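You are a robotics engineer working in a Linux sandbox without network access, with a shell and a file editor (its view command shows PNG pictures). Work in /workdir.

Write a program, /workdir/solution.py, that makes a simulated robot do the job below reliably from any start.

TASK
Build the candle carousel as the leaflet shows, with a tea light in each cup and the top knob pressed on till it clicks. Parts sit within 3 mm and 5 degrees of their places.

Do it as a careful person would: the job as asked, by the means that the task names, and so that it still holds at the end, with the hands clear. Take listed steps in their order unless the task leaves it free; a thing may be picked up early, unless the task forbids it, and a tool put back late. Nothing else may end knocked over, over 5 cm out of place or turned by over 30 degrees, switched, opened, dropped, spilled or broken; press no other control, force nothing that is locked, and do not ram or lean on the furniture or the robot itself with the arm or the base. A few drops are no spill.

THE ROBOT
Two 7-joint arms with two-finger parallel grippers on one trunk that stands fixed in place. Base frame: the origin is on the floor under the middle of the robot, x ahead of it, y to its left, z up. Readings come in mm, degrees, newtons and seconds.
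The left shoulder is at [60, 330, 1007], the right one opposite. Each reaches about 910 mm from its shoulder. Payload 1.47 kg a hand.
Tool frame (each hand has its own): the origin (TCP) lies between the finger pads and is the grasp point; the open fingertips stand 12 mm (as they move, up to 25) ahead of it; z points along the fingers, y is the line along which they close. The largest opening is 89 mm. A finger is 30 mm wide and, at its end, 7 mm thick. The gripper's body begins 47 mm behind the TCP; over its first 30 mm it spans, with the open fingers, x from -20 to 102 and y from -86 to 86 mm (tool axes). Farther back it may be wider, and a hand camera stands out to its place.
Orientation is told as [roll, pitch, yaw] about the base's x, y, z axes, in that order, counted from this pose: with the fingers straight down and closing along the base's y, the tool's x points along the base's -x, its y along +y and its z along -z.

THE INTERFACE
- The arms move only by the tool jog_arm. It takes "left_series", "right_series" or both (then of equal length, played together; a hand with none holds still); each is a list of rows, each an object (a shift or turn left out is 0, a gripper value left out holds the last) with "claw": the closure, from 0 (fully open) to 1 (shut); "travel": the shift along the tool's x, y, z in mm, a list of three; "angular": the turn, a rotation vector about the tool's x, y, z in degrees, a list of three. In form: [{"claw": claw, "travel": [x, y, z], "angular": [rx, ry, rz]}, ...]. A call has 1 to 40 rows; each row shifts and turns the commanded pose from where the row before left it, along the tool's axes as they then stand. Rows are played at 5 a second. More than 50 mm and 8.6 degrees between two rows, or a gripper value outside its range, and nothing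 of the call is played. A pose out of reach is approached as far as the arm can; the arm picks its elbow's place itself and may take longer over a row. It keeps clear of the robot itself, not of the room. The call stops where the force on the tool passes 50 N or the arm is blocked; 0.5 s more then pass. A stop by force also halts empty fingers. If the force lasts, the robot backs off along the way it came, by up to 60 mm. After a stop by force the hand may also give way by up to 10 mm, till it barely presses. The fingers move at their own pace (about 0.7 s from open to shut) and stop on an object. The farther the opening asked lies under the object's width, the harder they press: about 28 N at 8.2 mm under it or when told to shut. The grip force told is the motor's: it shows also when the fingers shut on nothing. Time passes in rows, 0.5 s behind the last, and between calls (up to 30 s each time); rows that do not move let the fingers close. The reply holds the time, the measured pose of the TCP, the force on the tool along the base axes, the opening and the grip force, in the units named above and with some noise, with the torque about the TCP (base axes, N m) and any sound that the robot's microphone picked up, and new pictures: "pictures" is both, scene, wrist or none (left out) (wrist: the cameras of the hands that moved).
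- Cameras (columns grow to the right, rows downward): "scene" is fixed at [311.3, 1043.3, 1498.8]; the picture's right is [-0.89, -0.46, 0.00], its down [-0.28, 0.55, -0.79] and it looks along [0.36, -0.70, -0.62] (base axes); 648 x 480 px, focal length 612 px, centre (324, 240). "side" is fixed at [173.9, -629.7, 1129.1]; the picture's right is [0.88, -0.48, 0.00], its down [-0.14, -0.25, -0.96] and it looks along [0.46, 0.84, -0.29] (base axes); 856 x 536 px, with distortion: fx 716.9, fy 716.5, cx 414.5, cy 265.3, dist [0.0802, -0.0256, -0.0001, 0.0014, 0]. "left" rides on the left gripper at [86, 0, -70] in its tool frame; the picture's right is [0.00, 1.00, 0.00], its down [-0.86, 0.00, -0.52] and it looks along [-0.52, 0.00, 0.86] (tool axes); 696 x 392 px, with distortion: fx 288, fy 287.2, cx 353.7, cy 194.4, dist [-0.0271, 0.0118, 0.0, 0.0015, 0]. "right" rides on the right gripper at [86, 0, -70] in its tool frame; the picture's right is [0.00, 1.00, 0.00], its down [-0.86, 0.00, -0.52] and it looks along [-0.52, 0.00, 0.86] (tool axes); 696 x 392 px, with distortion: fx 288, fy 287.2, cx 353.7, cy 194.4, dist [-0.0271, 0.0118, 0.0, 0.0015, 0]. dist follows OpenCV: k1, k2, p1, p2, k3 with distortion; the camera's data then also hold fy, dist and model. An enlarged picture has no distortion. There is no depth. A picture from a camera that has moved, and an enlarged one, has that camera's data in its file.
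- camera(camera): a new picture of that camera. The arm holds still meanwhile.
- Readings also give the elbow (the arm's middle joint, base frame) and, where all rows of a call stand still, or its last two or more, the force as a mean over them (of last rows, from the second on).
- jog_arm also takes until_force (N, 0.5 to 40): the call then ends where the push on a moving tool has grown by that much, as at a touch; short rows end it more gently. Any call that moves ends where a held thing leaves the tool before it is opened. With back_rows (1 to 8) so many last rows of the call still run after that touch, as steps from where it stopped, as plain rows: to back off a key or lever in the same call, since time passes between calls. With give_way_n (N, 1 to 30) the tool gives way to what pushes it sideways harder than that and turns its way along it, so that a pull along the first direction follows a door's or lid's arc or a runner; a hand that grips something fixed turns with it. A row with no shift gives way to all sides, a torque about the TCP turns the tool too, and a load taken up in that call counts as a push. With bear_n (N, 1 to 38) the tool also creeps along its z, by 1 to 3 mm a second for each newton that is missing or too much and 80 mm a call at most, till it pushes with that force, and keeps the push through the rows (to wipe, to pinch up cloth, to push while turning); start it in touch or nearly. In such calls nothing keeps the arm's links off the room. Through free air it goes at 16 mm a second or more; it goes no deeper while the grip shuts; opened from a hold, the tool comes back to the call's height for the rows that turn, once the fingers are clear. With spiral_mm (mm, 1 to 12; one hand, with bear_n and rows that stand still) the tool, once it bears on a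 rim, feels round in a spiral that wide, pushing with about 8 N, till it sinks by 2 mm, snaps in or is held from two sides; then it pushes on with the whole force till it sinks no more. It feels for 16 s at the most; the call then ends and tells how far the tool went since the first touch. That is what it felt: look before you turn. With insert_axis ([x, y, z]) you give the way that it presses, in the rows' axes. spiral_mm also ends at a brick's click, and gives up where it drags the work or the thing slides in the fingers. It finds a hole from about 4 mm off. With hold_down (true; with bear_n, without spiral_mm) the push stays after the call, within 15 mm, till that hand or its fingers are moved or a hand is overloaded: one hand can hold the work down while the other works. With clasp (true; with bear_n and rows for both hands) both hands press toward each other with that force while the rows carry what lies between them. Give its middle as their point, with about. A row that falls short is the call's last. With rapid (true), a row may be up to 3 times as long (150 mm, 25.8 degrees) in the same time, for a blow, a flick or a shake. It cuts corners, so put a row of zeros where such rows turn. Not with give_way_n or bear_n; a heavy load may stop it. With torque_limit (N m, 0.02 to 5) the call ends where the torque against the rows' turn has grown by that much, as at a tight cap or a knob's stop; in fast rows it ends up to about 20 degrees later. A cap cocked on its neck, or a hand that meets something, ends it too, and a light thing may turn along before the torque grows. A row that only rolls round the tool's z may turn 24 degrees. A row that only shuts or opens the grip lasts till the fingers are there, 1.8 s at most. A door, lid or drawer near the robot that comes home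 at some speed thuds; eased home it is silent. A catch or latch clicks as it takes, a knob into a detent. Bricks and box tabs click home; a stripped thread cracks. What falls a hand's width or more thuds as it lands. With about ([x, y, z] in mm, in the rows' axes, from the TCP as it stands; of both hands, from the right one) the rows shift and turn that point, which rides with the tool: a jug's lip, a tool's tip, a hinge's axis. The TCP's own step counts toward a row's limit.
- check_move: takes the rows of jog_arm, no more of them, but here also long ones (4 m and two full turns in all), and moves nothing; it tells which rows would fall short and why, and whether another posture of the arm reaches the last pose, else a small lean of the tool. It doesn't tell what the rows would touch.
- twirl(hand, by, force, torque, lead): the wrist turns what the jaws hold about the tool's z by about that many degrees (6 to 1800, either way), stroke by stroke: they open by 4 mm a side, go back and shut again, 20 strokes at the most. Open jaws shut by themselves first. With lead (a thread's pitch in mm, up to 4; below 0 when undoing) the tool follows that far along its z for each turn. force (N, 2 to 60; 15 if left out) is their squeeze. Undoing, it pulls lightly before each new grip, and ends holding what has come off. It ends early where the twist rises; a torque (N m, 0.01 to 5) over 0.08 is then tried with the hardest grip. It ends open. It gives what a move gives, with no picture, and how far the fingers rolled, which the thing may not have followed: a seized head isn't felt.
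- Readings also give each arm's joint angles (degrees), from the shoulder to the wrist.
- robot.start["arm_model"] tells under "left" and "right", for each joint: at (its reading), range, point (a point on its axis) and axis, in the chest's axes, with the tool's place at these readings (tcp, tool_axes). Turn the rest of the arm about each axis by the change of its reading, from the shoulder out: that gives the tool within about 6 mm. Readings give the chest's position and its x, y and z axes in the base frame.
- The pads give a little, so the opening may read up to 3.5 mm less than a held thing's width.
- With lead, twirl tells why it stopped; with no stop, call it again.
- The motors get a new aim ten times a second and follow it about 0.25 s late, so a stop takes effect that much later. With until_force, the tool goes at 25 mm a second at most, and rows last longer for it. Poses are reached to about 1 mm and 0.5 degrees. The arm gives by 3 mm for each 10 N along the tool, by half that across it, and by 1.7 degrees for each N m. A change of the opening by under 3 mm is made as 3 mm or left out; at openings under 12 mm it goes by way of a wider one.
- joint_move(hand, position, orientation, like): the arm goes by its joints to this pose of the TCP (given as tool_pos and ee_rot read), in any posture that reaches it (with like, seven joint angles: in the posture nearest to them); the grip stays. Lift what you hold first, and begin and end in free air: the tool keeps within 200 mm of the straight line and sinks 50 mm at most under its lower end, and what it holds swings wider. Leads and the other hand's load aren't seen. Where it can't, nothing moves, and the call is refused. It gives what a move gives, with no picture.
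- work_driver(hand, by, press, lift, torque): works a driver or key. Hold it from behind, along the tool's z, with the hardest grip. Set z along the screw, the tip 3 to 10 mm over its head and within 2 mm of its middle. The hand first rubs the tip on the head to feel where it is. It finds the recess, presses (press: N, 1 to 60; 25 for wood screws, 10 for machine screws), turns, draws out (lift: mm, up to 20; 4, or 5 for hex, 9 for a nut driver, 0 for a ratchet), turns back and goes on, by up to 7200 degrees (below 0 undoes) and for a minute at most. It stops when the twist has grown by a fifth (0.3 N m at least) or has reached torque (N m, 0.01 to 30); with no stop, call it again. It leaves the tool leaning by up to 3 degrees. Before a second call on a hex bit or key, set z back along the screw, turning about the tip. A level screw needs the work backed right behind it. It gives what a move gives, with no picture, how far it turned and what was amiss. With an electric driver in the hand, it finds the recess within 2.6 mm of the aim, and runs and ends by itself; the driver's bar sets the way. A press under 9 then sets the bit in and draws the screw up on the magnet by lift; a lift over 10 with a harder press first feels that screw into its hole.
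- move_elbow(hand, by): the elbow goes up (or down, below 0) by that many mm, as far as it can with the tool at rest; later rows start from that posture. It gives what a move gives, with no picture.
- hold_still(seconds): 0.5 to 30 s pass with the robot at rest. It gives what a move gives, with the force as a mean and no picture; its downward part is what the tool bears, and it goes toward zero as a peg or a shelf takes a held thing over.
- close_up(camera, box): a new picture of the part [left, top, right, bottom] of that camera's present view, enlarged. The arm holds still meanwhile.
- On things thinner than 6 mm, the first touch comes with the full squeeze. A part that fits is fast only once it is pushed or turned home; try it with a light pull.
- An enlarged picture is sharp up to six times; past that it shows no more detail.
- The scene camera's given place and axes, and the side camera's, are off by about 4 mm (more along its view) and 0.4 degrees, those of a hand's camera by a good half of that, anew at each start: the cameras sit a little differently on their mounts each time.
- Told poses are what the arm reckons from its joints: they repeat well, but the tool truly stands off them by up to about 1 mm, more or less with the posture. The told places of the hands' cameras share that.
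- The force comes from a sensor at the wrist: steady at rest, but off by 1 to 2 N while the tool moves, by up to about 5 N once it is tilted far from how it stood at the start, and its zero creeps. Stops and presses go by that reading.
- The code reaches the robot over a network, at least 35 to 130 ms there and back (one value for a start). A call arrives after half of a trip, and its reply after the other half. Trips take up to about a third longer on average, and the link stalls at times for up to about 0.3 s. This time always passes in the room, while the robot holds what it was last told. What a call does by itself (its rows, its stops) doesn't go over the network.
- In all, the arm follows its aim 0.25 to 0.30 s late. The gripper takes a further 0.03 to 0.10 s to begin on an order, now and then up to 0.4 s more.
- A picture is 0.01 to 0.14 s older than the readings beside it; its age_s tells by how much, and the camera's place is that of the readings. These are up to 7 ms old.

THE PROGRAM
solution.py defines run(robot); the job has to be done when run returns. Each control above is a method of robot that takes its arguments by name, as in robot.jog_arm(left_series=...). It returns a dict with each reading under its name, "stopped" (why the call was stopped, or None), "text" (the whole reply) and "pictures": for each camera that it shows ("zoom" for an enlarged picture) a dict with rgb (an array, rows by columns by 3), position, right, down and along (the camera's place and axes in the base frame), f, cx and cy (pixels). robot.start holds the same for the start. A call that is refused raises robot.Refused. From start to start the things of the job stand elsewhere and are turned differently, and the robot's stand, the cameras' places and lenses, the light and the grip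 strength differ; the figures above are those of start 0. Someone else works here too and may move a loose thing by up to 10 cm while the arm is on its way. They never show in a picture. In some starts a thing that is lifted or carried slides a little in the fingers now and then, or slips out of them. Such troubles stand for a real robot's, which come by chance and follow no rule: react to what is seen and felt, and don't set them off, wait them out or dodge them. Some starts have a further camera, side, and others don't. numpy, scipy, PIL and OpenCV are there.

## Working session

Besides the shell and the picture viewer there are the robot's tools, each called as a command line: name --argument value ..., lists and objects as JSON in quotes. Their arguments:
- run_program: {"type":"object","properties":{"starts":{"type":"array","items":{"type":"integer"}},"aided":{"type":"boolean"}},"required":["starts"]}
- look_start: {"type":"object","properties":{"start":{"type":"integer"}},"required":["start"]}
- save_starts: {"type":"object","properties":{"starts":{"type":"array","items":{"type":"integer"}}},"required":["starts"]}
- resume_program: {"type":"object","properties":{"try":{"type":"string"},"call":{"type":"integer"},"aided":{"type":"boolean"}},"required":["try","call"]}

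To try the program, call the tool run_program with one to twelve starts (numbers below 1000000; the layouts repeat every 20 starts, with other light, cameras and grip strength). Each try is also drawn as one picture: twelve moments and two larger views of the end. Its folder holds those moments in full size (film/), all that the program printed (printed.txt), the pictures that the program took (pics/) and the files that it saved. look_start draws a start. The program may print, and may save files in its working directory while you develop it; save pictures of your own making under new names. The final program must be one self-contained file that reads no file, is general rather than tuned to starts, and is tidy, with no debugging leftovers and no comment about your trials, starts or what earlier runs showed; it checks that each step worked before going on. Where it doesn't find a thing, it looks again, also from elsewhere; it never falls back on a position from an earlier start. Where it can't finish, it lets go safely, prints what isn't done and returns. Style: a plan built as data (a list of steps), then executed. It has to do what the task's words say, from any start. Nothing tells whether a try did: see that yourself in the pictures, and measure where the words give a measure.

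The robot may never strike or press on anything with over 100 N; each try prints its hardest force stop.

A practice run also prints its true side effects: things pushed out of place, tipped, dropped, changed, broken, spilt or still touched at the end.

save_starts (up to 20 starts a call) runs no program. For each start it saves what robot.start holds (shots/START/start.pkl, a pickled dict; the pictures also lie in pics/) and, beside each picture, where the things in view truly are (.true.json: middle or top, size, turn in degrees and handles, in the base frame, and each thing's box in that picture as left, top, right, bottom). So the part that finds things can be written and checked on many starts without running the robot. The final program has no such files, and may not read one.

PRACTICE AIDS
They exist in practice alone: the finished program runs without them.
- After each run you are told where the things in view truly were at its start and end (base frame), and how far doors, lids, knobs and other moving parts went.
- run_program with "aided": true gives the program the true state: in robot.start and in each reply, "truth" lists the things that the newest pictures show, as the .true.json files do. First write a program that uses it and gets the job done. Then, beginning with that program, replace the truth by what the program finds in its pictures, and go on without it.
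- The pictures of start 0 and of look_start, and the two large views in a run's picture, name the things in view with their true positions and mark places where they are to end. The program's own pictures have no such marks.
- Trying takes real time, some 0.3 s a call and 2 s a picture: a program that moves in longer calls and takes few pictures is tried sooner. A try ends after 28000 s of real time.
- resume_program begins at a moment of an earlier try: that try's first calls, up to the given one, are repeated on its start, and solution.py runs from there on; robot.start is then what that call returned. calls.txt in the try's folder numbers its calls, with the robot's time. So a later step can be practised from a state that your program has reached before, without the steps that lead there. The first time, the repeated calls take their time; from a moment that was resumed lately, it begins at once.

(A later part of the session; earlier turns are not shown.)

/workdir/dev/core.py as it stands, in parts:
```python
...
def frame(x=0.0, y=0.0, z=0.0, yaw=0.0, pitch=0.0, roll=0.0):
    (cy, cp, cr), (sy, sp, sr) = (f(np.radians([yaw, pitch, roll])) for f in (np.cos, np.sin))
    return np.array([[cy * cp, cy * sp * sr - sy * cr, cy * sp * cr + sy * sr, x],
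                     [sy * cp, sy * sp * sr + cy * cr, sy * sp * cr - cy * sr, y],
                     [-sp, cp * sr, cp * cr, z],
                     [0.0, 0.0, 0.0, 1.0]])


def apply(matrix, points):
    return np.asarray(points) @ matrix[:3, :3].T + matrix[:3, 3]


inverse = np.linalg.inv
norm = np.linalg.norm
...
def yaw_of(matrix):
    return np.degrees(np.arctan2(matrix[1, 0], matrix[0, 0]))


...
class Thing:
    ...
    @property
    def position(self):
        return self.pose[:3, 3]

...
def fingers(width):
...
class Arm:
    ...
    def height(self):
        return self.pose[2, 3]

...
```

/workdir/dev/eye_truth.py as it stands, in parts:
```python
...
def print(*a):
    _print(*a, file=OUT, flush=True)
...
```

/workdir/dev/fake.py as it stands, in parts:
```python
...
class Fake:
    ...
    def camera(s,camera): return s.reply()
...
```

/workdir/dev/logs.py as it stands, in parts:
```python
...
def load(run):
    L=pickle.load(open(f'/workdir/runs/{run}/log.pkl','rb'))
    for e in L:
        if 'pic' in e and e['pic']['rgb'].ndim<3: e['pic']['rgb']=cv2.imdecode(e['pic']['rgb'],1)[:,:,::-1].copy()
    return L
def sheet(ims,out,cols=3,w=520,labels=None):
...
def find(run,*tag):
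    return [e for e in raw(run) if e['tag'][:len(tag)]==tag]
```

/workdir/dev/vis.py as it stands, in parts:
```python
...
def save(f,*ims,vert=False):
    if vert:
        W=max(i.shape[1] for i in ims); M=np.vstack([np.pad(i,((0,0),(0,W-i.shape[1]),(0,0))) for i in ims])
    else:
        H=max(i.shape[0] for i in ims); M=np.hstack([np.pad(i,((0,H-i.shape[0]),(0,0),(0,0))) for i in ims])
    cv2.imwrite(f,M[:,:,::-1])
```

View /tmp/s1.png

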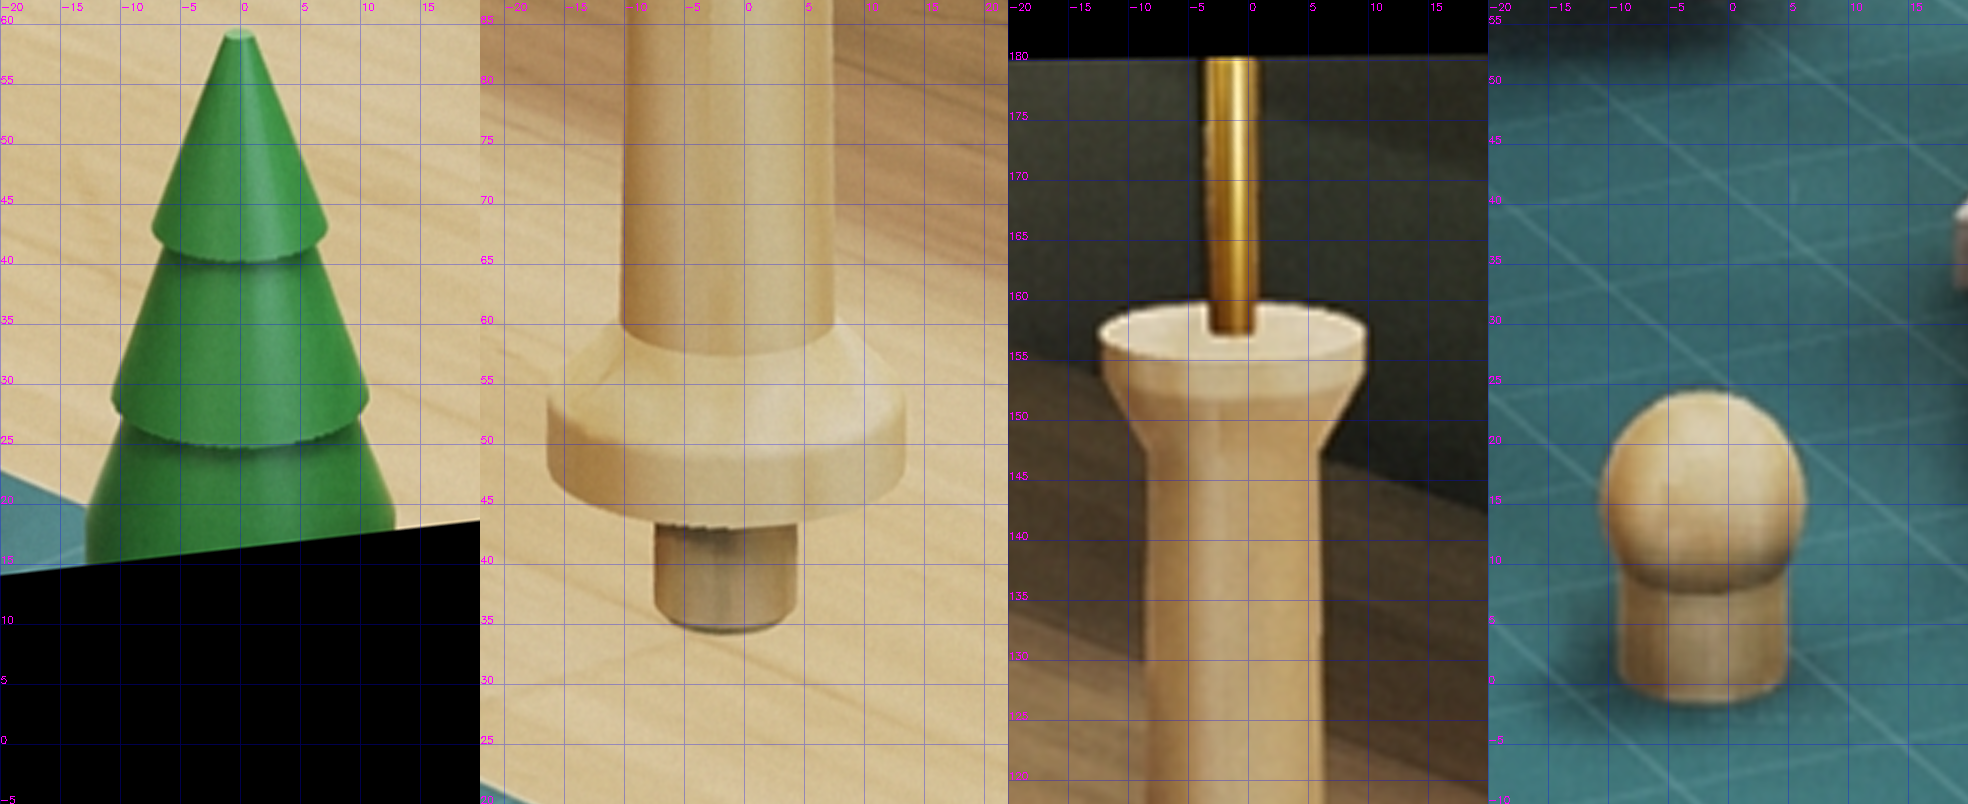

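```bash
cd /workdir/dev && cat > sight0.py <<'E'
from core import *
from scipy.spatial import ConvexHull
np.set_printoptions(precision=2, suppress=True, linewidth=170)

class Solid:
    """A convex piece of a part: its faces, and points along its edges with the faces beside them."""
    def __init__(self, corners):
        self.corners = corners = np.array(corners, float)
        hull = ConvexHull(corners)
        self.planes = np.unique(hull.equations.round(4), axis=0)
        face, corner = np.nonzero(hull.neighbors > np.arange(hull.nsimplex)[:, None])
        sides = hull.equations[np.c_[face, hull.neighbors[face, corner]]]
        a, b = (corners[hull.simplices[face, (corner + k) % 3]] for k in (1, 2))
        bend = (sides[:, 0, :3] * sides[:, 1, :3]).sum(1)
        count = np.ceil(norm(b - a, axis=1)).astype(int) * (bend < 0.9999)
        edge = np.repeat(np.arange(len(count)), count)
        share = np.concatenate([(np.arange(n) + 0.5) / n for n in count])
        self.points = a[edge] + (b - a)[edge] * share[:, None]
        self.steps = (b - a)[edge] / count[edge, None]
        self.sides, self.sharp = sides[edge], bend[edge] < np.cos(np.radians(35))

    def edges(self, eye):
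        """Points of its outline and of its sharp edges as seen from the eye, with steps along them."""
        facing = (self.sides @ np.r_[eye, 1] > 0).sum(1)
        seen = (facing == 1) | (facing == 2) & self.sharp
        points, steps = self.points[seen], self.steps[seen]
        along = np.cross(self.sides[seen, :, :3].sum(1), points - eye)
        along /= norm(along, axis=1, keepdims=True) + 1e-9
        return points, np.where(self.sharp[seen, None], steps, along * (steps * along).sum(1, keepdims=True))

    def hides(self, points, eye, margin):
        """Which points it hides from the eye, once it is grown by the margin."""
        near = points @ self.planes[:, :3].T + self.planes[:, 3] - margin
        far = self.planes @ np.r_[eye, 1] - margin
        with np.errstate(divide="ignore", invalid="ignore"):
            share = near / (near - far)
        enters = np.where(near > 0, np.where(far > 0, np.inf, share), 0).max(1)
        leaves = np.where((far > 0) & (near <= 0), share, 1).min(1)
        return enters < leaves


def lathe(*profile, at=(0, 0)):
    """A round solid from pairs of radius and height."""
    angle = np.linspace(0, 2 * np.pi, 40, endpoint=False)
    return Solid([(at[0] + r * np.cos(a), at[1] + r * np.sin(a), z) for r, z in profile for a in angle])

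def hole(radius, z, at=(0, 0)):
    return lathe((radius, z), (radius - 0.6, z - 0.6), at=at)

def box(xs, ys, zs, place=np.eye(4)):
    return Solid(apply(place, list(itertools.product(xs, ys, zs))))

def motion(change):
    """The frame that is shifted by the first three values and turned by the last three."""
    matrix = frame(*change[:3])
    matrix[:3, :3] = Rotation.from_rotvec(change[3:], degrees=True).as_matrix()
    return matrix


class View:
    """A picture without distortion, and the frame of the camera that took it."""
    def __init__(self, picture, camera):
        self.rgb, self.camera = picture["rgb"], camera
        self.f, self.centre = picture["f"], np.array([picture["cx"], picture["cy"]]) - 0.5
        self.size = np.array(self.rgb.shape[1::-1])

    def project(self, points):
        points = apply(inverse(self.camera), points)
        return self.centre + self.f * points[..., :2] / np.maximum(points[..., 2:], 1.0)

    @cached_property
    def edges(self):
        """The strength and the doubled direction of the edge at each pixel, as a complex number."""
        lab = cv2.cvtColor(self.rgb.astype(np.float32) / 255, cv2.COLOR_RGB2Lab)
        lab = cv2.GaussianBlur(lab, (0, 0), BLUR)
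        slope = (cv2.Scharr(lab, -1, 1, 0) + 1j * cv2.Scharr(lab, -1, 0, 1)) / 32
        power = (abs(slope) ** 2).sum(2)
        strongest = cv2.GaussianBlur(cv2.dilate(power, np.ones((7, 7))), (0, 0), 1.5)
        edges = (slope ** 2).sum(2) / (strongest + FLOOR ** 2)
        return np.dstack([edges.real, edges.imag]).astype(np.float32)

    def support(self, pixels, normals, blur=0.0):
        """How well the picture bears out edges at these pixels, from -1 to 1."""
        edges = cv2.GaussianBlur(self.edges, (0, 0), blur) if blur else self.edges
        found = cv2.remap(edges, pixels.astype(np.float32), None, cv2.INTER_LINEAR)
        return (found * normals).sum(-1)

    def outline(self, solids, pose, others, most=320):
        """Evenly spread points of the edges in sight, and their doubled directions."""
        eye = apply(inverse(pose), self.camera[:3, 3])
        points, steps = (np.vstack(part) for part in zip(*(solid.edges(eye) for solid in solids)))
        group = np.concatenate([np.full(len(solid.edges(eye)[0]), i) for i, solid in enumerate(solids)])
        pixels = self.project(apply(pose, points))
        along = (self.project(apply(pose, points + steps)) - pixels) @ [1, 1j]
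        length = np.cumsum(abs(along))
        chosen = np.unique(np.searchsorted(length, np.linspace(0, length[-1], 2 * most, endpoint=False)))
        chosen = chosen[((pixels[chosen] > 4) & (pixels[chosen] < self.size - 5)).all(1)]
        for pieces, place, margin in [(solids, pose, -0.25)] + [(*other, 1.5) for other in others]:
            back = inverse(place)
            for solid in pieces:
                chosen = chosen[~solid.hides(apply(back @ pose, points[chosen]), apply(back, self.camera[:3, 3]), margin)]
        turn = -(along[chosen] / (abs(along[chosen]) + 1e-9)) ** 2
        self.group, self.along = group[chosen], along[chosen]
        return apply(pose, points[chosen]), np.c_[turn.real, turn.imag]

    def fit(self, solids, pose, spread, axes=None, others=(), rounds=(7, 5)):
        """The pose near the given one that the edges bear out best, and how well they do.

        The spread tells how far it may be off, along and about the axes."""
        axes = pose if axes is None else axes
        chance = np.random.default_rng(0)
        spread = np.array(spread, float)
        moved = lambda change: axes @ motion(change * spread) @ inverse(axes) @ pose
        best, width = np.zeros(6), 1.3
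        for count in rounds:
            points, normals = self.outline(solids, moved(best), others)
            if len(points) < 20:
                return pose, 0.0
            local, pixels = apply(inverse(moved(best)), points), self.project(points)
            slopes = np.array([self.project(apply(moved(best + step), local)) - pixels for step in np.eye(6) / 100]) * 100
            reach = np.sqrt((slopes ** 2).sum(2).mean(1))
            start, guesses, step = best, best[None], width * (spread > 0)
            for _ in range(count):
                guesses = guesses[chance.integers(len(guesses), size=900)] + chance.normal(size=(900, 6)) * step
                blur = BK * (step * reach).max()
                score = self.support(pixels + np.tensordot(guesses - start, slopes, 1), normals, blur).mean(1)
                score = GAIN * np.hypot(1, blur / 1.2) * score - (guesses ** 2).sum(1) / 2
                guesses = guesses[np.argsort(-score)[:30]]
                step = np.minimum(step * 0.7, np.maximum(step * 0.4, guesses.std(0)))
            best, width = guesses[:10].mean(0), 0.15
        points, normals = self.outline(solids, moved(best), others)
        return moved(best), self.support(self.project(points)[None], normals).mean() if len(points) else 0.0

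BLUR, FLOOR, GAIN, BK = 1.0, 1.5, 40.0, 0.15

# ---- dev helpers
def camera_of(p):
    T = np.eye(4); T[:3, :3] = np.c_[p["right"], p["down"], p["along"]]; T[:3, 3] = p["position"]
    u, _, vt = np.linalg.svd(T[:3, :3]); T[:3, :3] = u @ vt
    return T
def poses_of(e):
    T = e['things']
    def pose(i):
        name, place, host, seat = T[i]
        return place if host is None else (e['hand'] if host == 'hand' else pose(host)) @ place
    return [pose(i) for i in range(len(T))]
def draw(view, solids, pose, others=(), s=2, im=None, crop=False, gamma=1):
    if im is None: im = cv2.resize(((view.rgb/255)**gamma*255).astype(np.uint8), None, fx=s, fy=s, interpolation=cv2.INTER_CUBIC)
    P, N = view.outline(solids, pose, others)
    if not len(P): return im
    U = view.project(P); sup = view.support(U[None], N)[0]
    for u, q in zip((U + .5) * s - .5, sup):
        cv2.circle(im, tuple(np.round(u * 16).astype(int)), 12, (0, 0, 255) if q > .4 else (255, 0, 255), -1, cv2.LINE_AA, 4)
    if crop:
        lo = np.maximum((U.min(0) - 15) * s, 0).astype(int); hi = ((U.max(0) + 15) * s).astype(int)
        im = im[lo[1]:hi[1], lo[0]:hi[0]]
    return im
E
cat > models0.py <<'E'
from sight0 import *
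def base(R=95, c=7.0, t=4.0, r=22.7):
    return [lathe((R, -18), (R, 0)), hole(c, 0)] + [hole(t, 0, (0, y)) for y in (-74, 74)] + [hole(r, 0, (x, y)) for x in (-45, 45) for y in (-45, 45)]
def post():
    return [lathe((5.5,-12),(6,-11.5),(6,0)), lathe((15,0),(15,5),(9,11)), lathe((9,11),(7.2,146)), lathe((7.2,146),(11,152),(11,155)), lathe((2,155),(2,177.5),(1.2,179))]
def tree():
    return [lathe((3,-11),(3,0)), lathe((6,0),(6,8)), lathe((13,8),(13,16),(9.2,26)), lathe((10.8,26),(5.6,40)), lathe((7.4,40),(1.2,56))]
def cup(): return [lathe((21.5,0),(21.5,13)), hole(19.7,13)]
def light(): return [lathe((19,0),(19,16))]
def hub(R=40.5,a=5.7,b=2.7,c=2.6): return [lathe((R,0),(R,14)), hole(c,14)] + [box((30-a,30+a),(-b,b),(13.4,14),frame(yaw=y)) for y in range(0,360,60)]
def knob():
    return [lathe((7,0),(7,9)), lathe(*[(8.5*np.cos(a),14+8.5*np.sin(a)) for a in np.radians(np.linspace(-45,85,12))])]
def blade():
    vane=[(18,4),(71,21),(81,13),(83,0)]
    P=[(x,s*y,z) for x,y in vane for s in (1,-1) for z in (-1,1)]
    return [box((-5,5),(-2,2),(-12,0)), box((-7,22),(-4,4),(0,14)), Solid(apply(frame(z=7,roll=35),P))]
def hand(w): return [Solid(outline(p,4)) for p in fingers(w)]
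MODEL={'base':base(),'post':post(),'tree':tree(),'cup':cup(),'tea light':light(),'hub':hub(),'knob':knob(),'blade':blade()}
def others_of(e,i,P=None):
    P=P or poses_of(e)
    return [(hand(e['width']),e['hand'])]+[(MODEL[t[0]],P[k]) for k,t in enumerate(e['things']) if k!=i and (t[2] is not None)]
E
cat > t1.py <<'E'
from models0 import *; from logs import *; import time
ims=[]
for r in RUNS:
    out=[]
    for k,e in enumerate(find(r,'host',0)[:7]):
        p=pic(e); v=View(p,camera_of(p)); P=poses_of(e); O=others_of(e,0)
        t=time.time(); T,q=v.fit(MODEL['base'],P[0],(2.5,2.5,2.5,0,0,1),others=O); t=time.time()-t
        d=apply(inverse(e['hand'][:3,:3].T.T@np.eye(3)) if 0 else np.eye(4),T[:3,3]-P[0][:3,3])@e['hand'][:3,:3]
        out.append(np.r_[d,yaw_of(T),q])
        if r=='014_start9' and k in(0,1,3,5): ims.append(draw(v,MODEL['base'],T,O))
    out=np.array(out); print(r,out.mean(0),out.std(0),round(t,2))
sheet(ims,'/tmp/s1.png',2,1000)
E
python3 t1.py
```

```text
011_start0 [-0.14  1.15 -3.35 -0.08  0.71] [0.39 0.29 0.26 0.16 0.03] 0.16
012_start1 [-0.13 -1.58 -0.48  0.01  0.73] [0.16 0.43 0.19 0.3  0.05] 0.22
012_start2 [-4.33 -1.53 -0.58 -0.2   0.69] [0.25 0.39 0.28 0.17 0.06] 0.19
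013_start3 [-0.14 -2.23  0.77 -0.02  0.71] [0.23 0.34 0.14 0.3  0.05] 0.16
013_start4 [2.86 2.89 1.01 0.17 0.7 ] [0.36 0.3  0.22 0.21 0.03] 0.19
013_start5 [ 0.66 -1.79  3.2  -0.02  0.69] [0.37 0.33 0.29 0.23 0.07] 0.18
013_start6 [ 1.45  0.47  1.33 -0.37  0.74] [0.37 0.35 0.58 0.15 0.05] 0.22
013_start7 [-2.8  -0.25 -4.63  0.1   0.71] [0.46 0.69 0.33 0.2  0.04] 0.18
014_start8 [-0.17 -0.16 -0.29 -0.04  0.73] [0.32 0.42 0.18 0.18 0.05] 0.17
014_start9 [ 0.15  0.03  1.89 -0.07  0.72] [0.41 0.58 0.21 0.19 0.05] 0.21
014_start10 [ 2.79 -2.27  2.28 -0.18  0.72] [0.32 0.25 0.27 0.16 0.04] 0.16
014_start11 [ 0.58 -1.67 -1.16 -0.07  0.72] [0.66 0.28 0.32 0.18 0.06] 0.3
014_start12 [-1.28  1.11  2.07 -0.01  0.7 ] [0.33 0.22 0.46 0.23 0.04] 0.21
014_start13 [-2.61  0.09 -4.34  0.27  0.71] [0.5  0.59 0.2  0.22 0.04] 0.19
014_start14 [-2.09 -0.75 -3.58  0.06  0.72] [0.29 0.28 0.24 0.19 0.05] 0.18
014_start15 [ 0.94 -2.62  1.54  0.25  0.73] [0.3  0.21 0.25 0.15 0.06] 0.19
014_start16 [ 0.13  0.69  0.21 -0.2   0.74] [0.38 0.26 0.37 0.19 0.04] 0.18
014_start17 [-0.66  0.17 -0.67  0.05  0.72] [0.35 0.4  0.31 0.19 0.04] 0.16
014_start18 [ 2.08 -1.15 -0.75  0.    0.68] [0.41 0.62 0.27 0.16 0.08] 0.2
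014_start19 [-1.97  2.51 -1.32  0.03  0.7 ] [0.64 0.46 0.27 0.19 0.05] 0.19
```

View /tmp/s1.png

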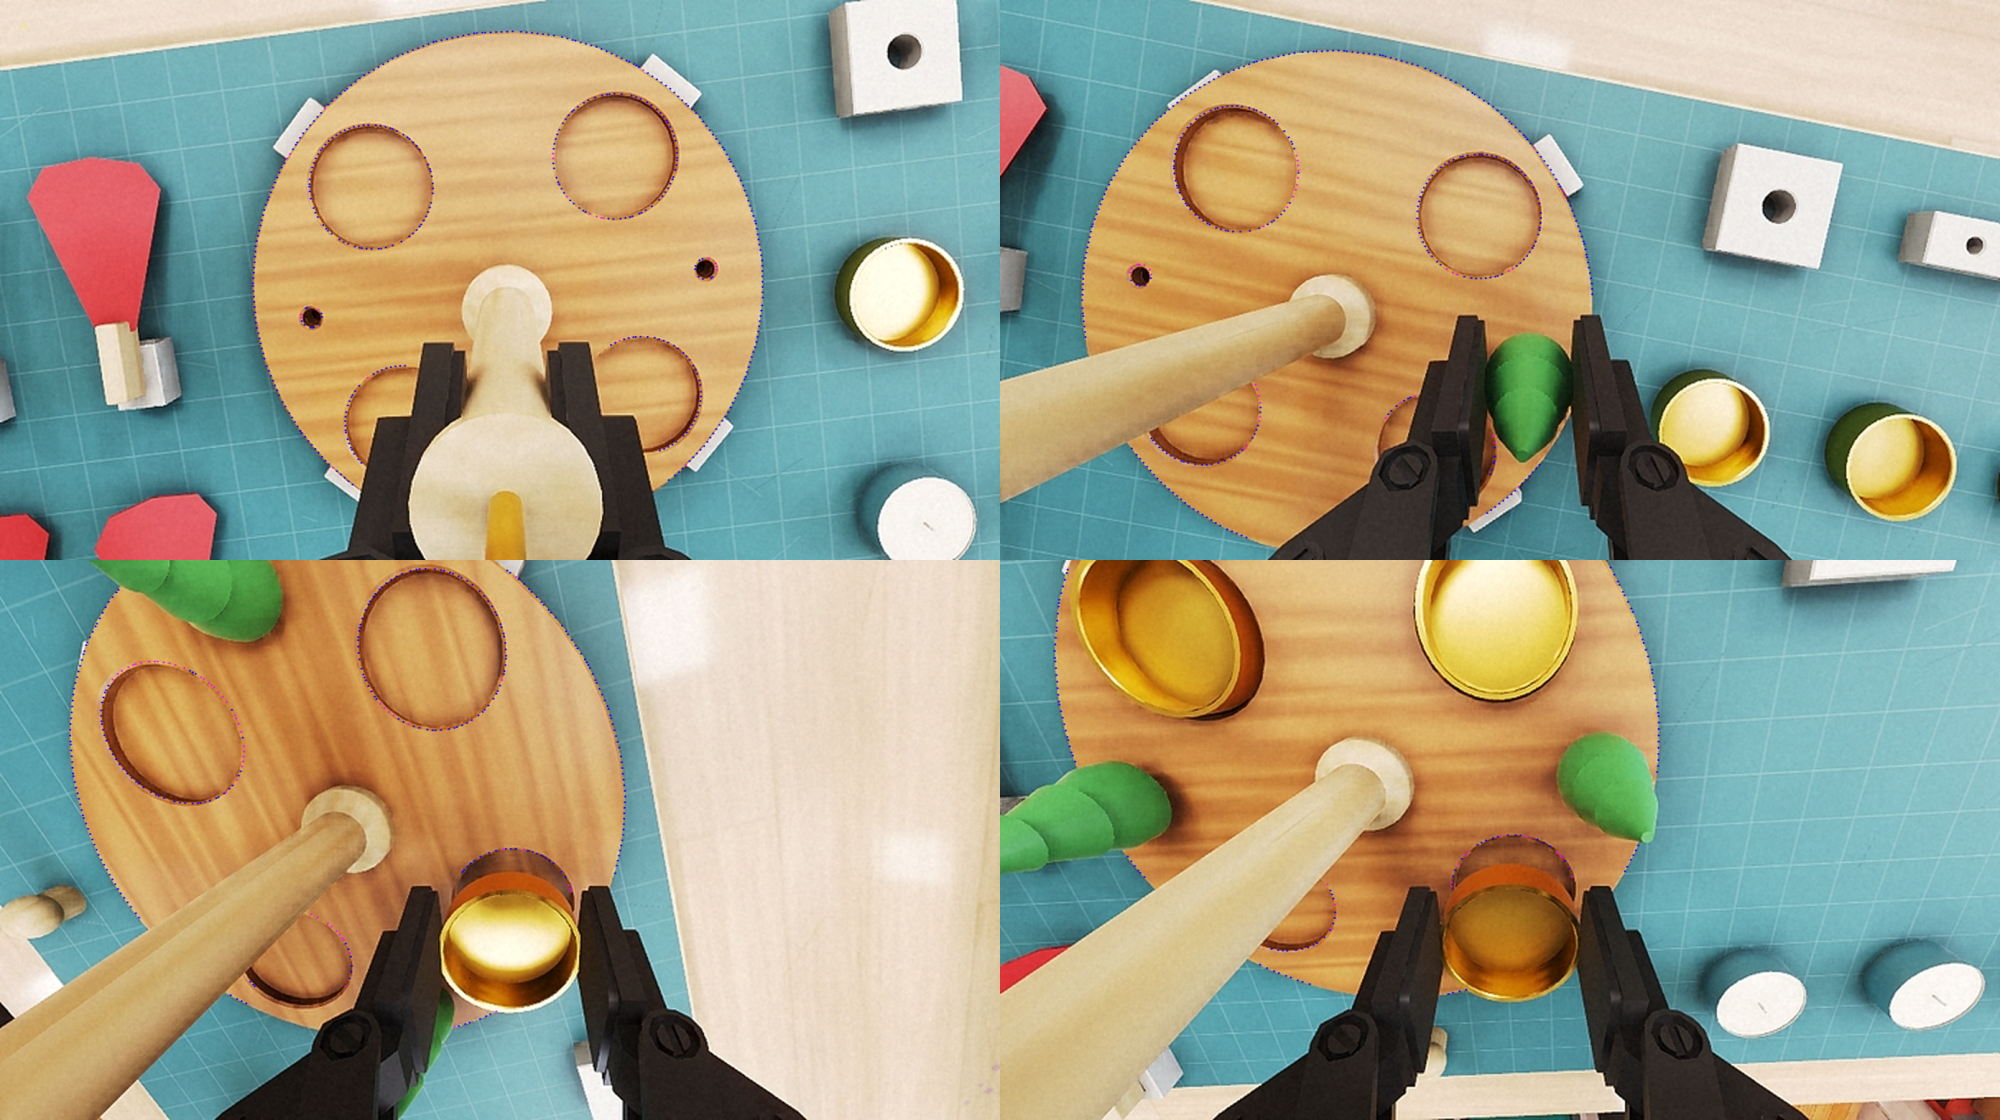

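```bash
cd /workdir/dev && cat > t2.py <<'E'
from models0 import *; from logs import *
ims=[]
for tag in (('fingers',88.8),('hover',4),('hover',6),('fingers',50)):
    e=find('014_start9',*tag)[0]; p=pic(e); C=camera_of(p); C[:3,3]-=e['hand'][:3,:3]@[0.15,0.03,1.89]
    v=View(p,C); H=hand(e['width'])
    im=draw(v,[H[0],H[1]],e['hand'],s=4,gamma=.5,crop=True); ims.append(im[:1000,:1000]); print(e['width'],im.shape)
import vis; vis.save('/tmp/s1.png',*[cv2.resize(i,None,fx=800/i.shape[0],fy=800/i.shape[0]) for i in ims[:2]+ims[3:]])
E
python3 t2.py
```

```text
88.7 (914, 751, 3)
88.4 (710, 571, 3)
60.5 (734, 516, 3)
50.0 (1486, 799, 3)
```

View /tmp/s1.png

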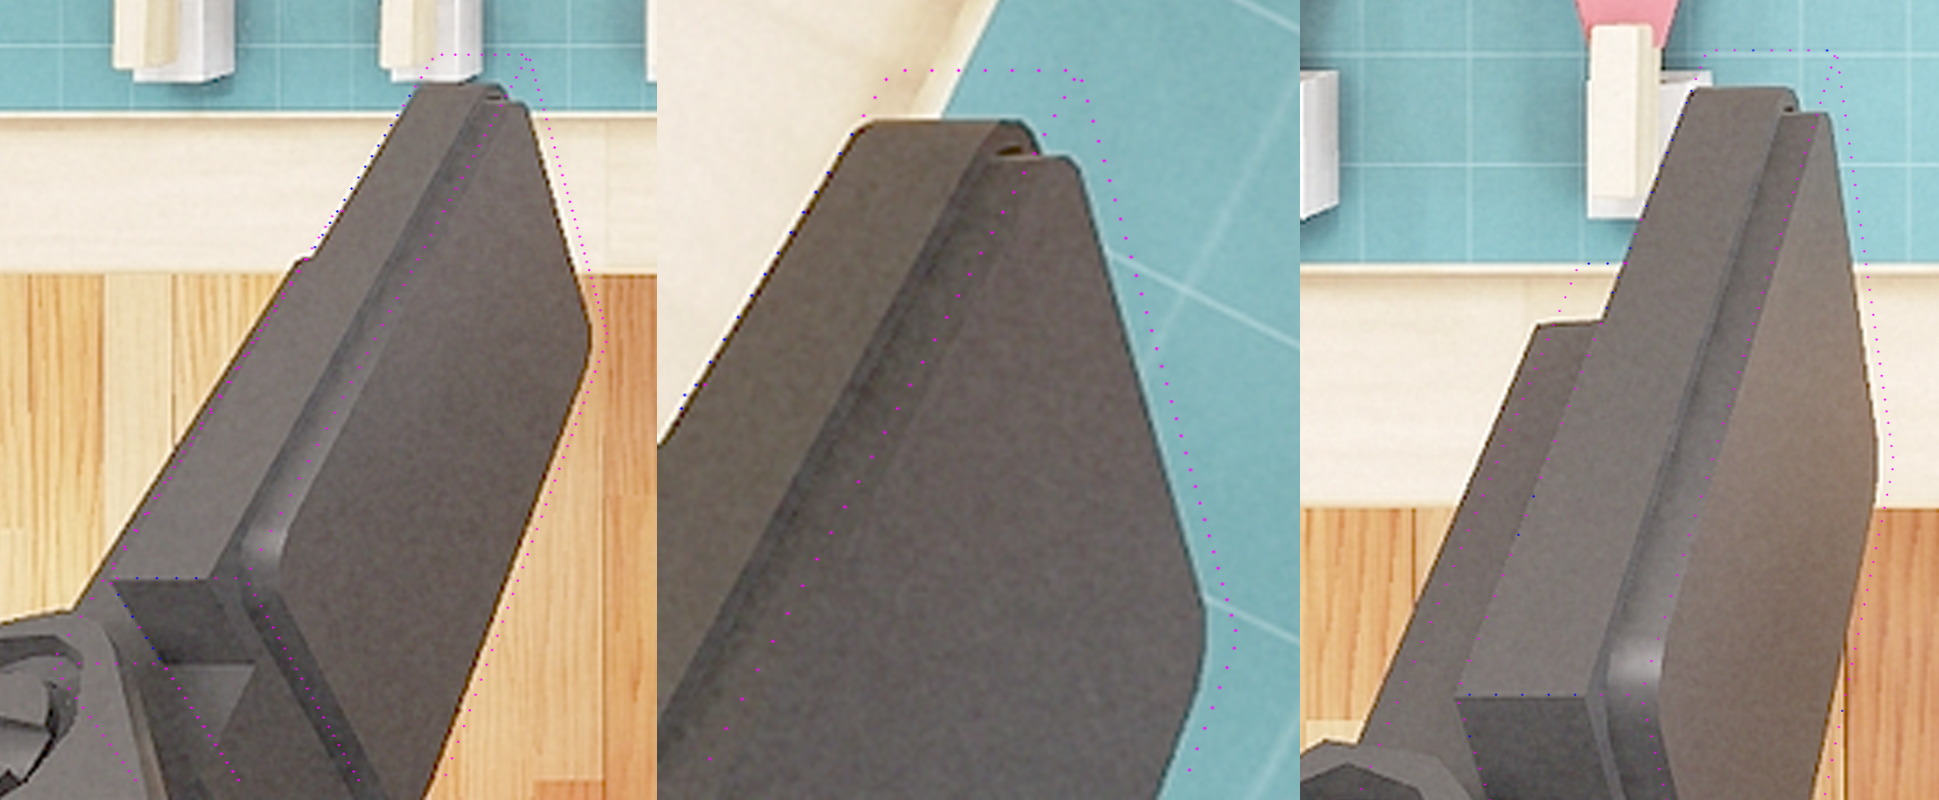

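```bash
cd /workdir/dev && cat > tune.py <<'E'
from models0 import *; from logs import *
from multiprocessing import Pool
def total(model,data,blur=0):
    s=[]
    for d in data:
        P,N=d['v'].outline(model,d['T'],d['O'],most=300)
        s.append(d['v'].support(d['v'].project(P)[None],N,blur).mean())
    return np.mean(s)
def descend(make,par,data,step,blur=0,keys=None):
    best=total(make(**par),data,blur)
    for k in keys or par:
        for sign in (1,-1):
            moved=False
            while True:
                q=dict(par); q[k]+=sign*step; s=total(make(**q),data,blur)
                if s<=best: break
                best,par,moved=s,q,True
            if moved: break
    return {k:round(v,2) for k,v in par.items()},best
def base_offsets():
    try: return pickle.load(open('/tmp/baseoff.pkl','rb'))
    except FileNotFoundError: pass
    D={}
    for r in RUNS:
        out=[]
        for e in find(r,'host',0)[:7]:
            p=pic(e); v=View(p,camera_of(p)); P=poses_of(e)
            T,q=v.fit(MODEL['base'],P[0],(2.5,2.5,2.5,0,0,1),others=others_of(e,0))
            out.append((T[:3,3]-P[0][:3,3])@e['hand'][:3,:3])
        D[r]=np.mean(out,0)
    pickle.dump(D,open('/tmp/baseoff.pkl','wb')); return D
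def view_of(e,off):
    p=pic(e); C=camera_of(p); C[:3,3]-=e['hand'][:3,:3]@off
    return View(p,C)
E
cat > t3.py <<'E'
from tune import *
def plate(x,z0,z1,y0,y1,r0,r1):
    a=np.radians(np.linspace(0,90,5))
    half=[(x-r0+r0*np.cos(t),z0+r0-r0*np.sin(t)) for t in a]+[(x-r1+r1*np.cos(t),z1-r1+r1*np.sin(t)) for t in a]
    return [Solid([(s*px,side*y,pz) for px,pz in half for s in (1,-1) for y in (y0,y1)]) for side in (1,-1)]
def make(x,z0,z1,y0,y1,r,px,pz0,pz1,py,pr):
    return plate(x,z0,z1,y0,y1,r,0)+plate(px,pz0,pz1,py,y0,pr,pr)
D=base_offsets()
data=[]
for r in RUNS:
    e=find(r,'fingers',88.8)[0]; data.append(dict(v=view_of(e,D[r]),T=e['hand'],O=[],e=e,r=r))
par=dict(x=15.2,z0=-11.5,z1=27.8,y0=46.5,y1=51.5,r=4,px=14.3,pz0=-10.5,pz1=26.5,py=44.4,pr=3)
for step,blur in ((.4,1.5),(.4,1),(.2,0),(.2,0),(.1,0),(.1,0)):
    par,s=descend(make,par,data,step,blur); M=make(**par)
    dev=[]
    for d in data:
        T,q=d['v'].fit(M,d['e']['hand'],(1,1,1,0,0,0)); dev.append(np.r_[(inverse(d['e']['hand'])@T)[:3,3],q])
    dev=np.array(dev); print(par,round(s,3),dev.mean(0),dev.std(0))
    for d,x in zip(data,dev): d['T']=d['e']['hand']@frame(*(x[:3]-dev.mean(0)[:3]))
print(dev.T)
sheet([draw(d['v'],M,d['T'],s=4,gamma=.5,crop=True) for d in (data[9],data[18])],'/tmp/s1.png',1,1800)
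E
time python3 t3.py
```

```text
{'x': 16.4, 'z0': -11.1, 'z1': 28.2, 'y0': 46.5, 'y1': 51.5, 'r': 4, 'px': 14.7, 'pz0': -9.7, 'pz1': 27.3, 'py': 44.8, 'pr': 3.4} 0.18 [-0.28  0.1  -0.63  0.36] [0.43 0.44 0.39 0.01]
{'x': 16.4, 'z0': -11.1, 'z1': 28.2, 'y0': 46.5, 'y1': 51.9, 'r': 4, 'px': 14.7, 'pz0': -10.9, 'pz1': 26.9, 'py': 44.8, 'pr': 3.4} 0.269 [-0.23  0.11 -0.07  0.37] [0.44 0.44 0.4  0.02]
{'x': 16.2, 'z0': -11.5, 'z1': 28.2, 'y0': 46.5, 'y1': 52.3, 'r': 4, 'px': 14.7, 'pz0': -10.9, 'pz1': 26.7, 'py': 44.6, 'pr': 3.6} 0.346 [0.03 0.1  0.27 0.39] [0.44 0.44 0.38 0.02]
{'x': 16.2, 'z0': -11.5, 'z1': 28.4, 'y0': 46.5, 'y1': 52.3, 'r': 4, 'px': 14.7, 'pz0': -10.3, 'pz1': 27.1, 'py': 44.6, 'pr': 2.8} 0.377 [ 0.01  0.1  -0.06  0.4 ] [0.44 0.44 0.4  0.02]
{'x': 16.2, 'z0': -11.5, 'z1': 28.4, 'y0': 46.5, 'y1': 52.3, 'r': 4, 'px': 14.7, 'pz0': -10.3, 'pz1': 27.0, 'py': 44.6, 'pr': 2.7} 0.378 [ 0.    0.1  -0.02  0.4 ] [0.44 0.44 0.4  0.02]
{'x': 16.2, 'z0': -11.5, 'z1': 28.4, 'y0': 46.5, 'y1': 52.3, 'r': 4.1, 'px': 14.7, 'pz0': -10.3, 'pz1': 27.0, 'py': 44.6, 'pr': 2.8} 0.379 [ 0.01  0.1  -0.03  0.4 ] [0.44 0.44 0.4  0.02]
[[-0.81 -0.37  0.61  0.01 -0.06  0.14 -0.21 -0.03 -0.1  -1.01  0.16  0.94  0.51  0.12  0.18  0.05 -0.28 -0.19  0.05  0.5 ]
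 [ 0.68  0.8  -0.1   0.08 -0.2  -0.37  0.62  0.5  -0.32  0.39  0.38 -0.27  0.05 -0.55  0.12  0.32 -0.33 -0.62  0.83 -0.02]
 [-0.1  -0.83 -0.17  0.34  0.27 -0.17 -0.    0.61 -0.51 -0.94 -0.06  0.4   0.53 -0.14 -0.13  0.37 -0.07  0.17  0.15 -0.3 ]
 [ 0.39  0.4   0.41  0.42  0.36  0.43  0.4   0.39  0.42  0.42  0.39  0.39  0.42  0.42  0.4   0.39  0.41  0.41  0.39  0.38]]
real	1m21.781s
user	2m23.979s
sys	0m2.444s
```

View /tmp/s1.png

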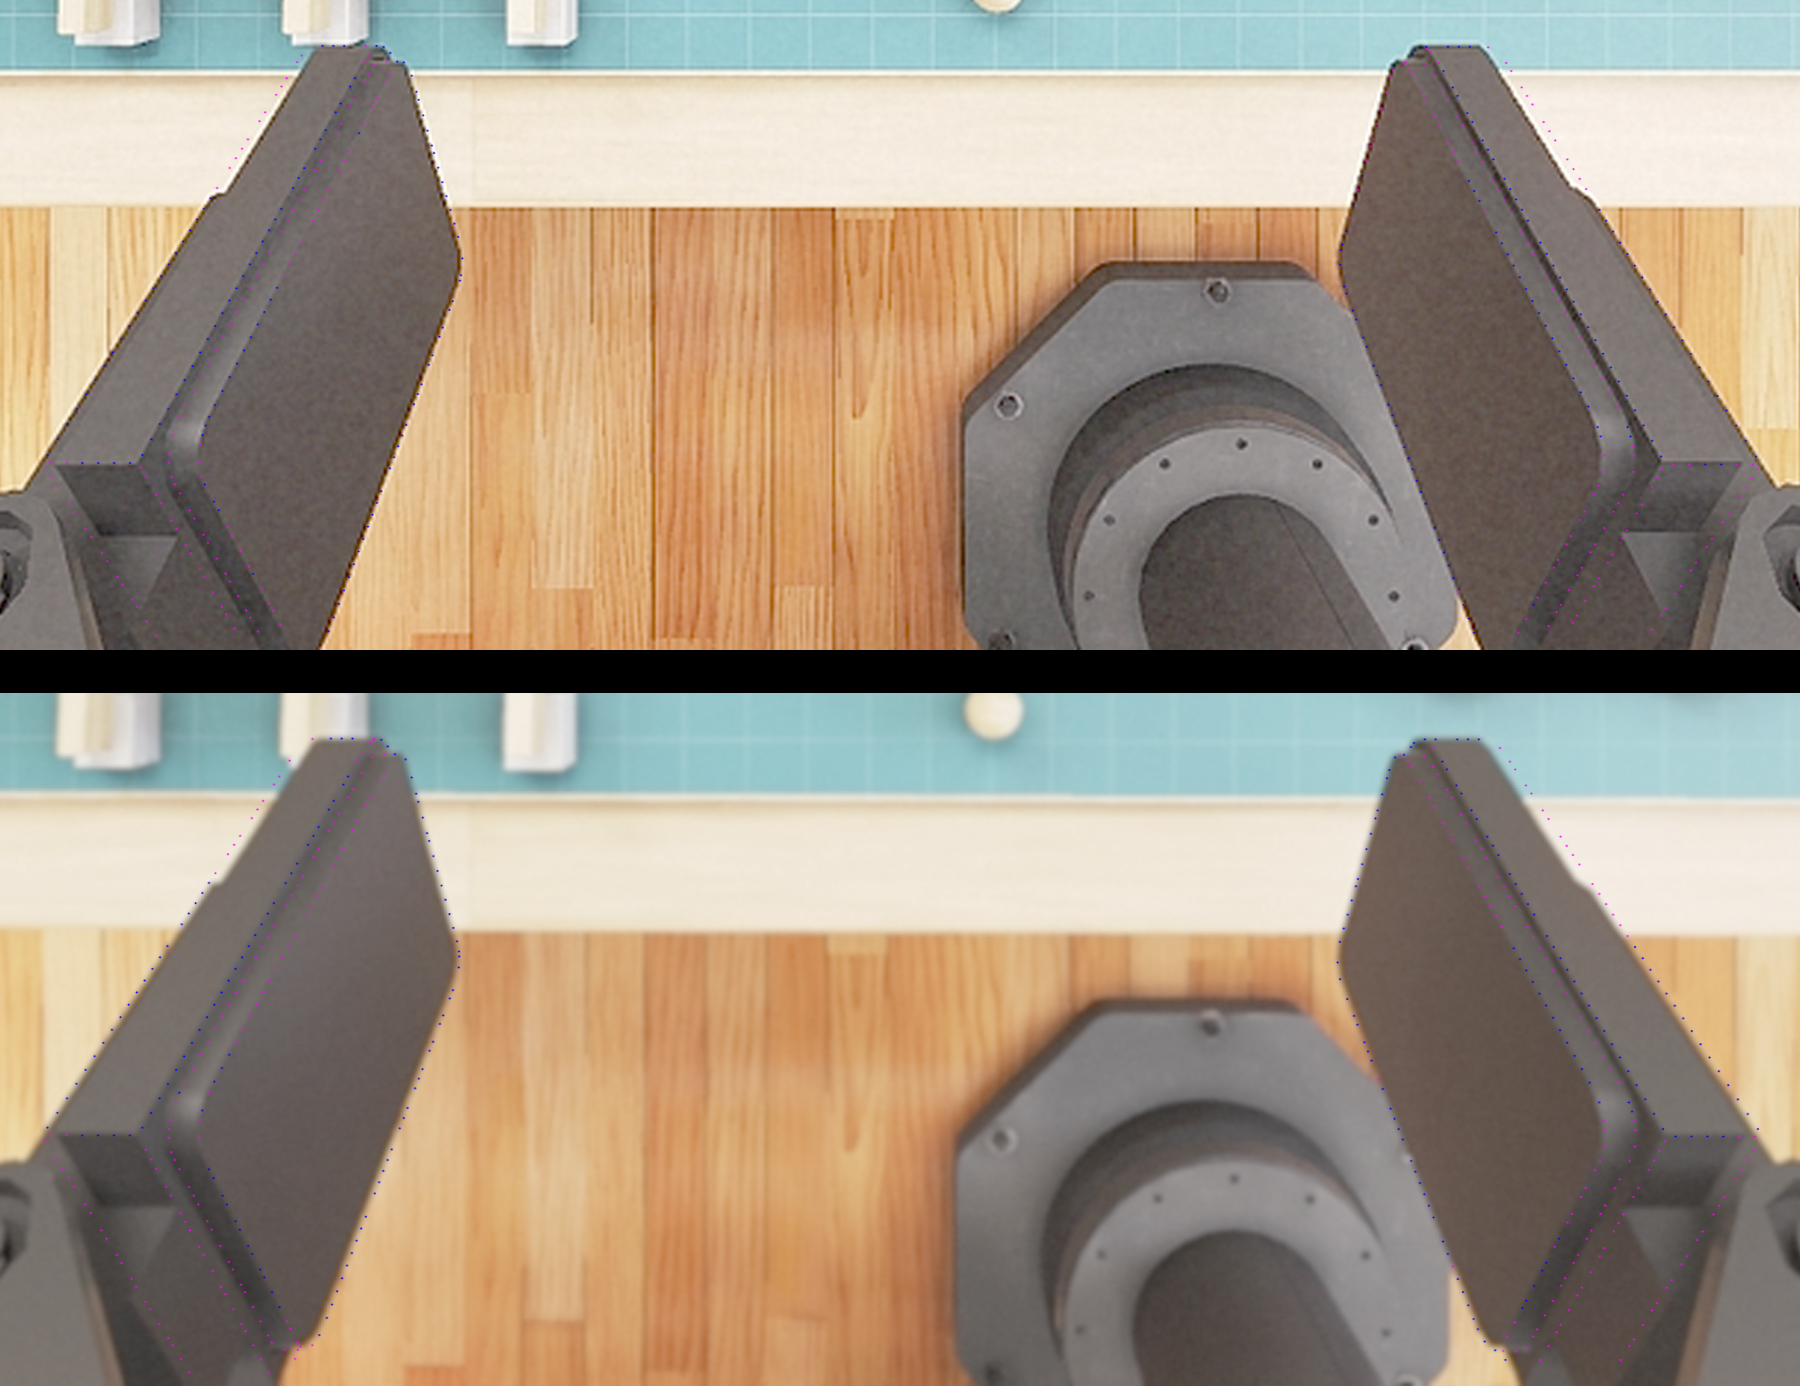

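```bash
cd /workdir/dev && cat >> models0.py <<'E'
def plate(x,z0,z1,y0,y1,r):
    a=np.radians(np.linspace(0,90,5))
    half=[(x-r+r*np.cos(t),z0+r-r*np.sin(t)) for t in a]+[(x,z1)]
    return [Solid([(s*px,side*y,pz) for px,pz in half for s in (1,-1) for y in (y0,y1)]) for side in (1,-1)]
def openfingers(x,z0,z1,y0,y1,r,px,pz0,pz1,py,pr,rx,ry,rz):
    return plate(x,z0,z1,y0,y1,r)+plate(px,pz0,pz1,py,y0,pr)+plate(rx,rz,z1,y1,ry,1)
E
cat > t3.py <<'E'
from tune import *
make=openfingers
D=base_offsets()
data=[]
for r in RUNS:
    e=find(r,'fingers',88.8)[0]; data.append(dict(v=view_of(e,D[r]),T=e['hand'],O=[],e=e,r=r))
par=dict(x=16,z0=-11.5,z1=28.4,y0=46.5,y1=51.5,r=4,px=14.7,pz0=-10.3,pz1=27,py=44.6,pr=2.8,rx=8,ry=57,rz=2)
for step,blur in ((0,0),(.4,1.5),(.4,1),(.2,0),(.2,0),(.1,0),(.1,0)):
    if step: par,s=descend(make,par,data,step,blur,keys=['rx','ry','rz'] if step>.3 else None)
    M=make(**par)
    dev=[]
    for d in data:
        T,q=d['v'].fit(M,d['e']['hand'],(1,1,1,0,0,0)); dev.append(np.r_[(inverse(d['e']['hand'])@T)[:3,3],q])
    dev=np.array(dev); print(par,dev.mean(0),dev.std(0))
    for d,x in zip(data,dev): d['T']=d['e']['hand']@frame(*(x[:3]-dev.mean(0)[:3]))
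sheet([draw(d['v'],M,d['T'],s=4,gamma=.5,crop=True) for d in (data[9],)],'/tmp/s1.png',1,1800)
OFF={}
for d,x in zip(data,dev):
    e=d['e']; T,q=view_of(e,np.zeros(3)).fit(M,e['hand'],(2.5,2.5,2.5,0,0,0)); OFF[d['r']]=(inverse(e['hand'])@T)[:3,3]
    print(OFF[d['r']]-D[d['r']]-x[:3],end='')
print(np.mean(list(OFF.values()),0))
pickle.dump(OFF,open('/workdir/dev/off.pkl','wb'))
E
time python3 t3.py
```

```text
{'x': 16, 'z0': -11.5, 'z1': 28.4, 'y0': 46.5, 'y1': 51.5, 'r': 4, 'px': 14.7, 'pz0': -10.3, 'pz1': 27, 'py': 44.6, 'pr': 2.8, 'rx': 8, 'ry': 57, 'rz': 2} [ 0.11  0.1  -0.06  0.32] [0.43 0.43 0.39 0.02]
{'x': 16, 'z0': -11.5, 'z1': 28.4, 'y0': 46.5, 'y1': 51.5, 'r': 4, 'px': 14.7, 'pz0': -10.3, 'pz1': 27, 'py': 44.6, 'pr': 2.8, 'rx': 7.2, 'ry': 53.8, 'rz': 2} [ 0.12  0.1  -0.05  0.36] [0.43 0.44 0.4  0.01]
{'x': 16, 'z0': -11.5, 'z1': 28.4, 'y0': 46.5, 'y1': 51.5, 'r': 4, 'px': 14.7, 'pz0': -10.3, 'pz1': 27, 'py': 44.6, 'pr': 2.8, 'rx': 6.0, 'ry': 53.8, 'rz': 1.6} [ 0.12  0.1  -0.05  0.36] [0.44 0.44 0.4  0.01]
{'x': 16.2, 'z0': -11.5, 'z1': 28.4, 'y0': 46.5, 'y1': 51.5, 'r': 4, 'px': 14.7, 'pz0': -10.3, 'pz1': 27, 'py': 44.6, 'pr': 2.8, 'rx': 6.0, 'ry': 53.8, 'rz': 1.6} [-0.01  0.1  -0.04  0.36] [0.44 0.44 0.4  0.01]
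{'x': 16.2, 'z0': -11.5, 'z1': 28.4, 'y0': 46.5, 'y1': 51.5, 'r': 4, 'px': 14.7, 'pz0': -10.3, 'pz1': 27, 'py': 44.6, 'pr': 2.8, 'rx': 6.0, 'ry': 53.8, 'rz': 1.6} [-0.01  0.1  -0.04  0.36] [0.44 0.44 0.4  0.01]
{'x': 16.1, 'z0': -11.5, 'z1': 28.3, 'y0': 46.5, 'y1': 51.5, 'r': 3.8, 'px': 14.7, 'pz0': -10.3, 'pz1': 27, 'py': 44.6, 'pr': 2.8, 'rx': 6.0, 'ry': 53.7, 'rz': 1.6} [0.05 0.1  0.01 0.36] [0.44 0.44 0.4  0.01]
{'x': 16.1, 'z0': -11.5, 'z1': 28.3, 'y0': 46.5, 'y1': 51.5, 'r': 3.8, 'px': 14.7, 'pz0': -10.4, 'pz1': 27.1, 'py': 44.6, 'pr': 2.8, 'rx': 6.0, 'ry': 53.7, 'rz': 1.6} [ 0.05  0.1  -0.    0.36] [0.44 0.44 0.4  0.01]
[-0.01  0.    0.02][-0.    0.   -0.01][0.02 0.   0.  ][0.01 0.01 0.  ][-0.03 -0.01 -0.07][-0.01 -0.   -0.01][-0.01 -0.   -0.01][0.02 0.   0.05][-0.    0.   -0.01][-0.01  0.   -0.03][-0.    0.01 -0.02][0.01 0.01 0.01][0.01 0.01 0.01][0.01 0.   0.02][0.01 0.   0.01][0.   0.01 0.  ][-0.01 -0.   -0.  ][-0. -0.  0.][-0.    0.01  0.01][ 0.01 -0.   -0.  ][-0.18 -0.25 -0.34]
real	0m51.607s
user	1m24.504s
sys	0m1.926s
```

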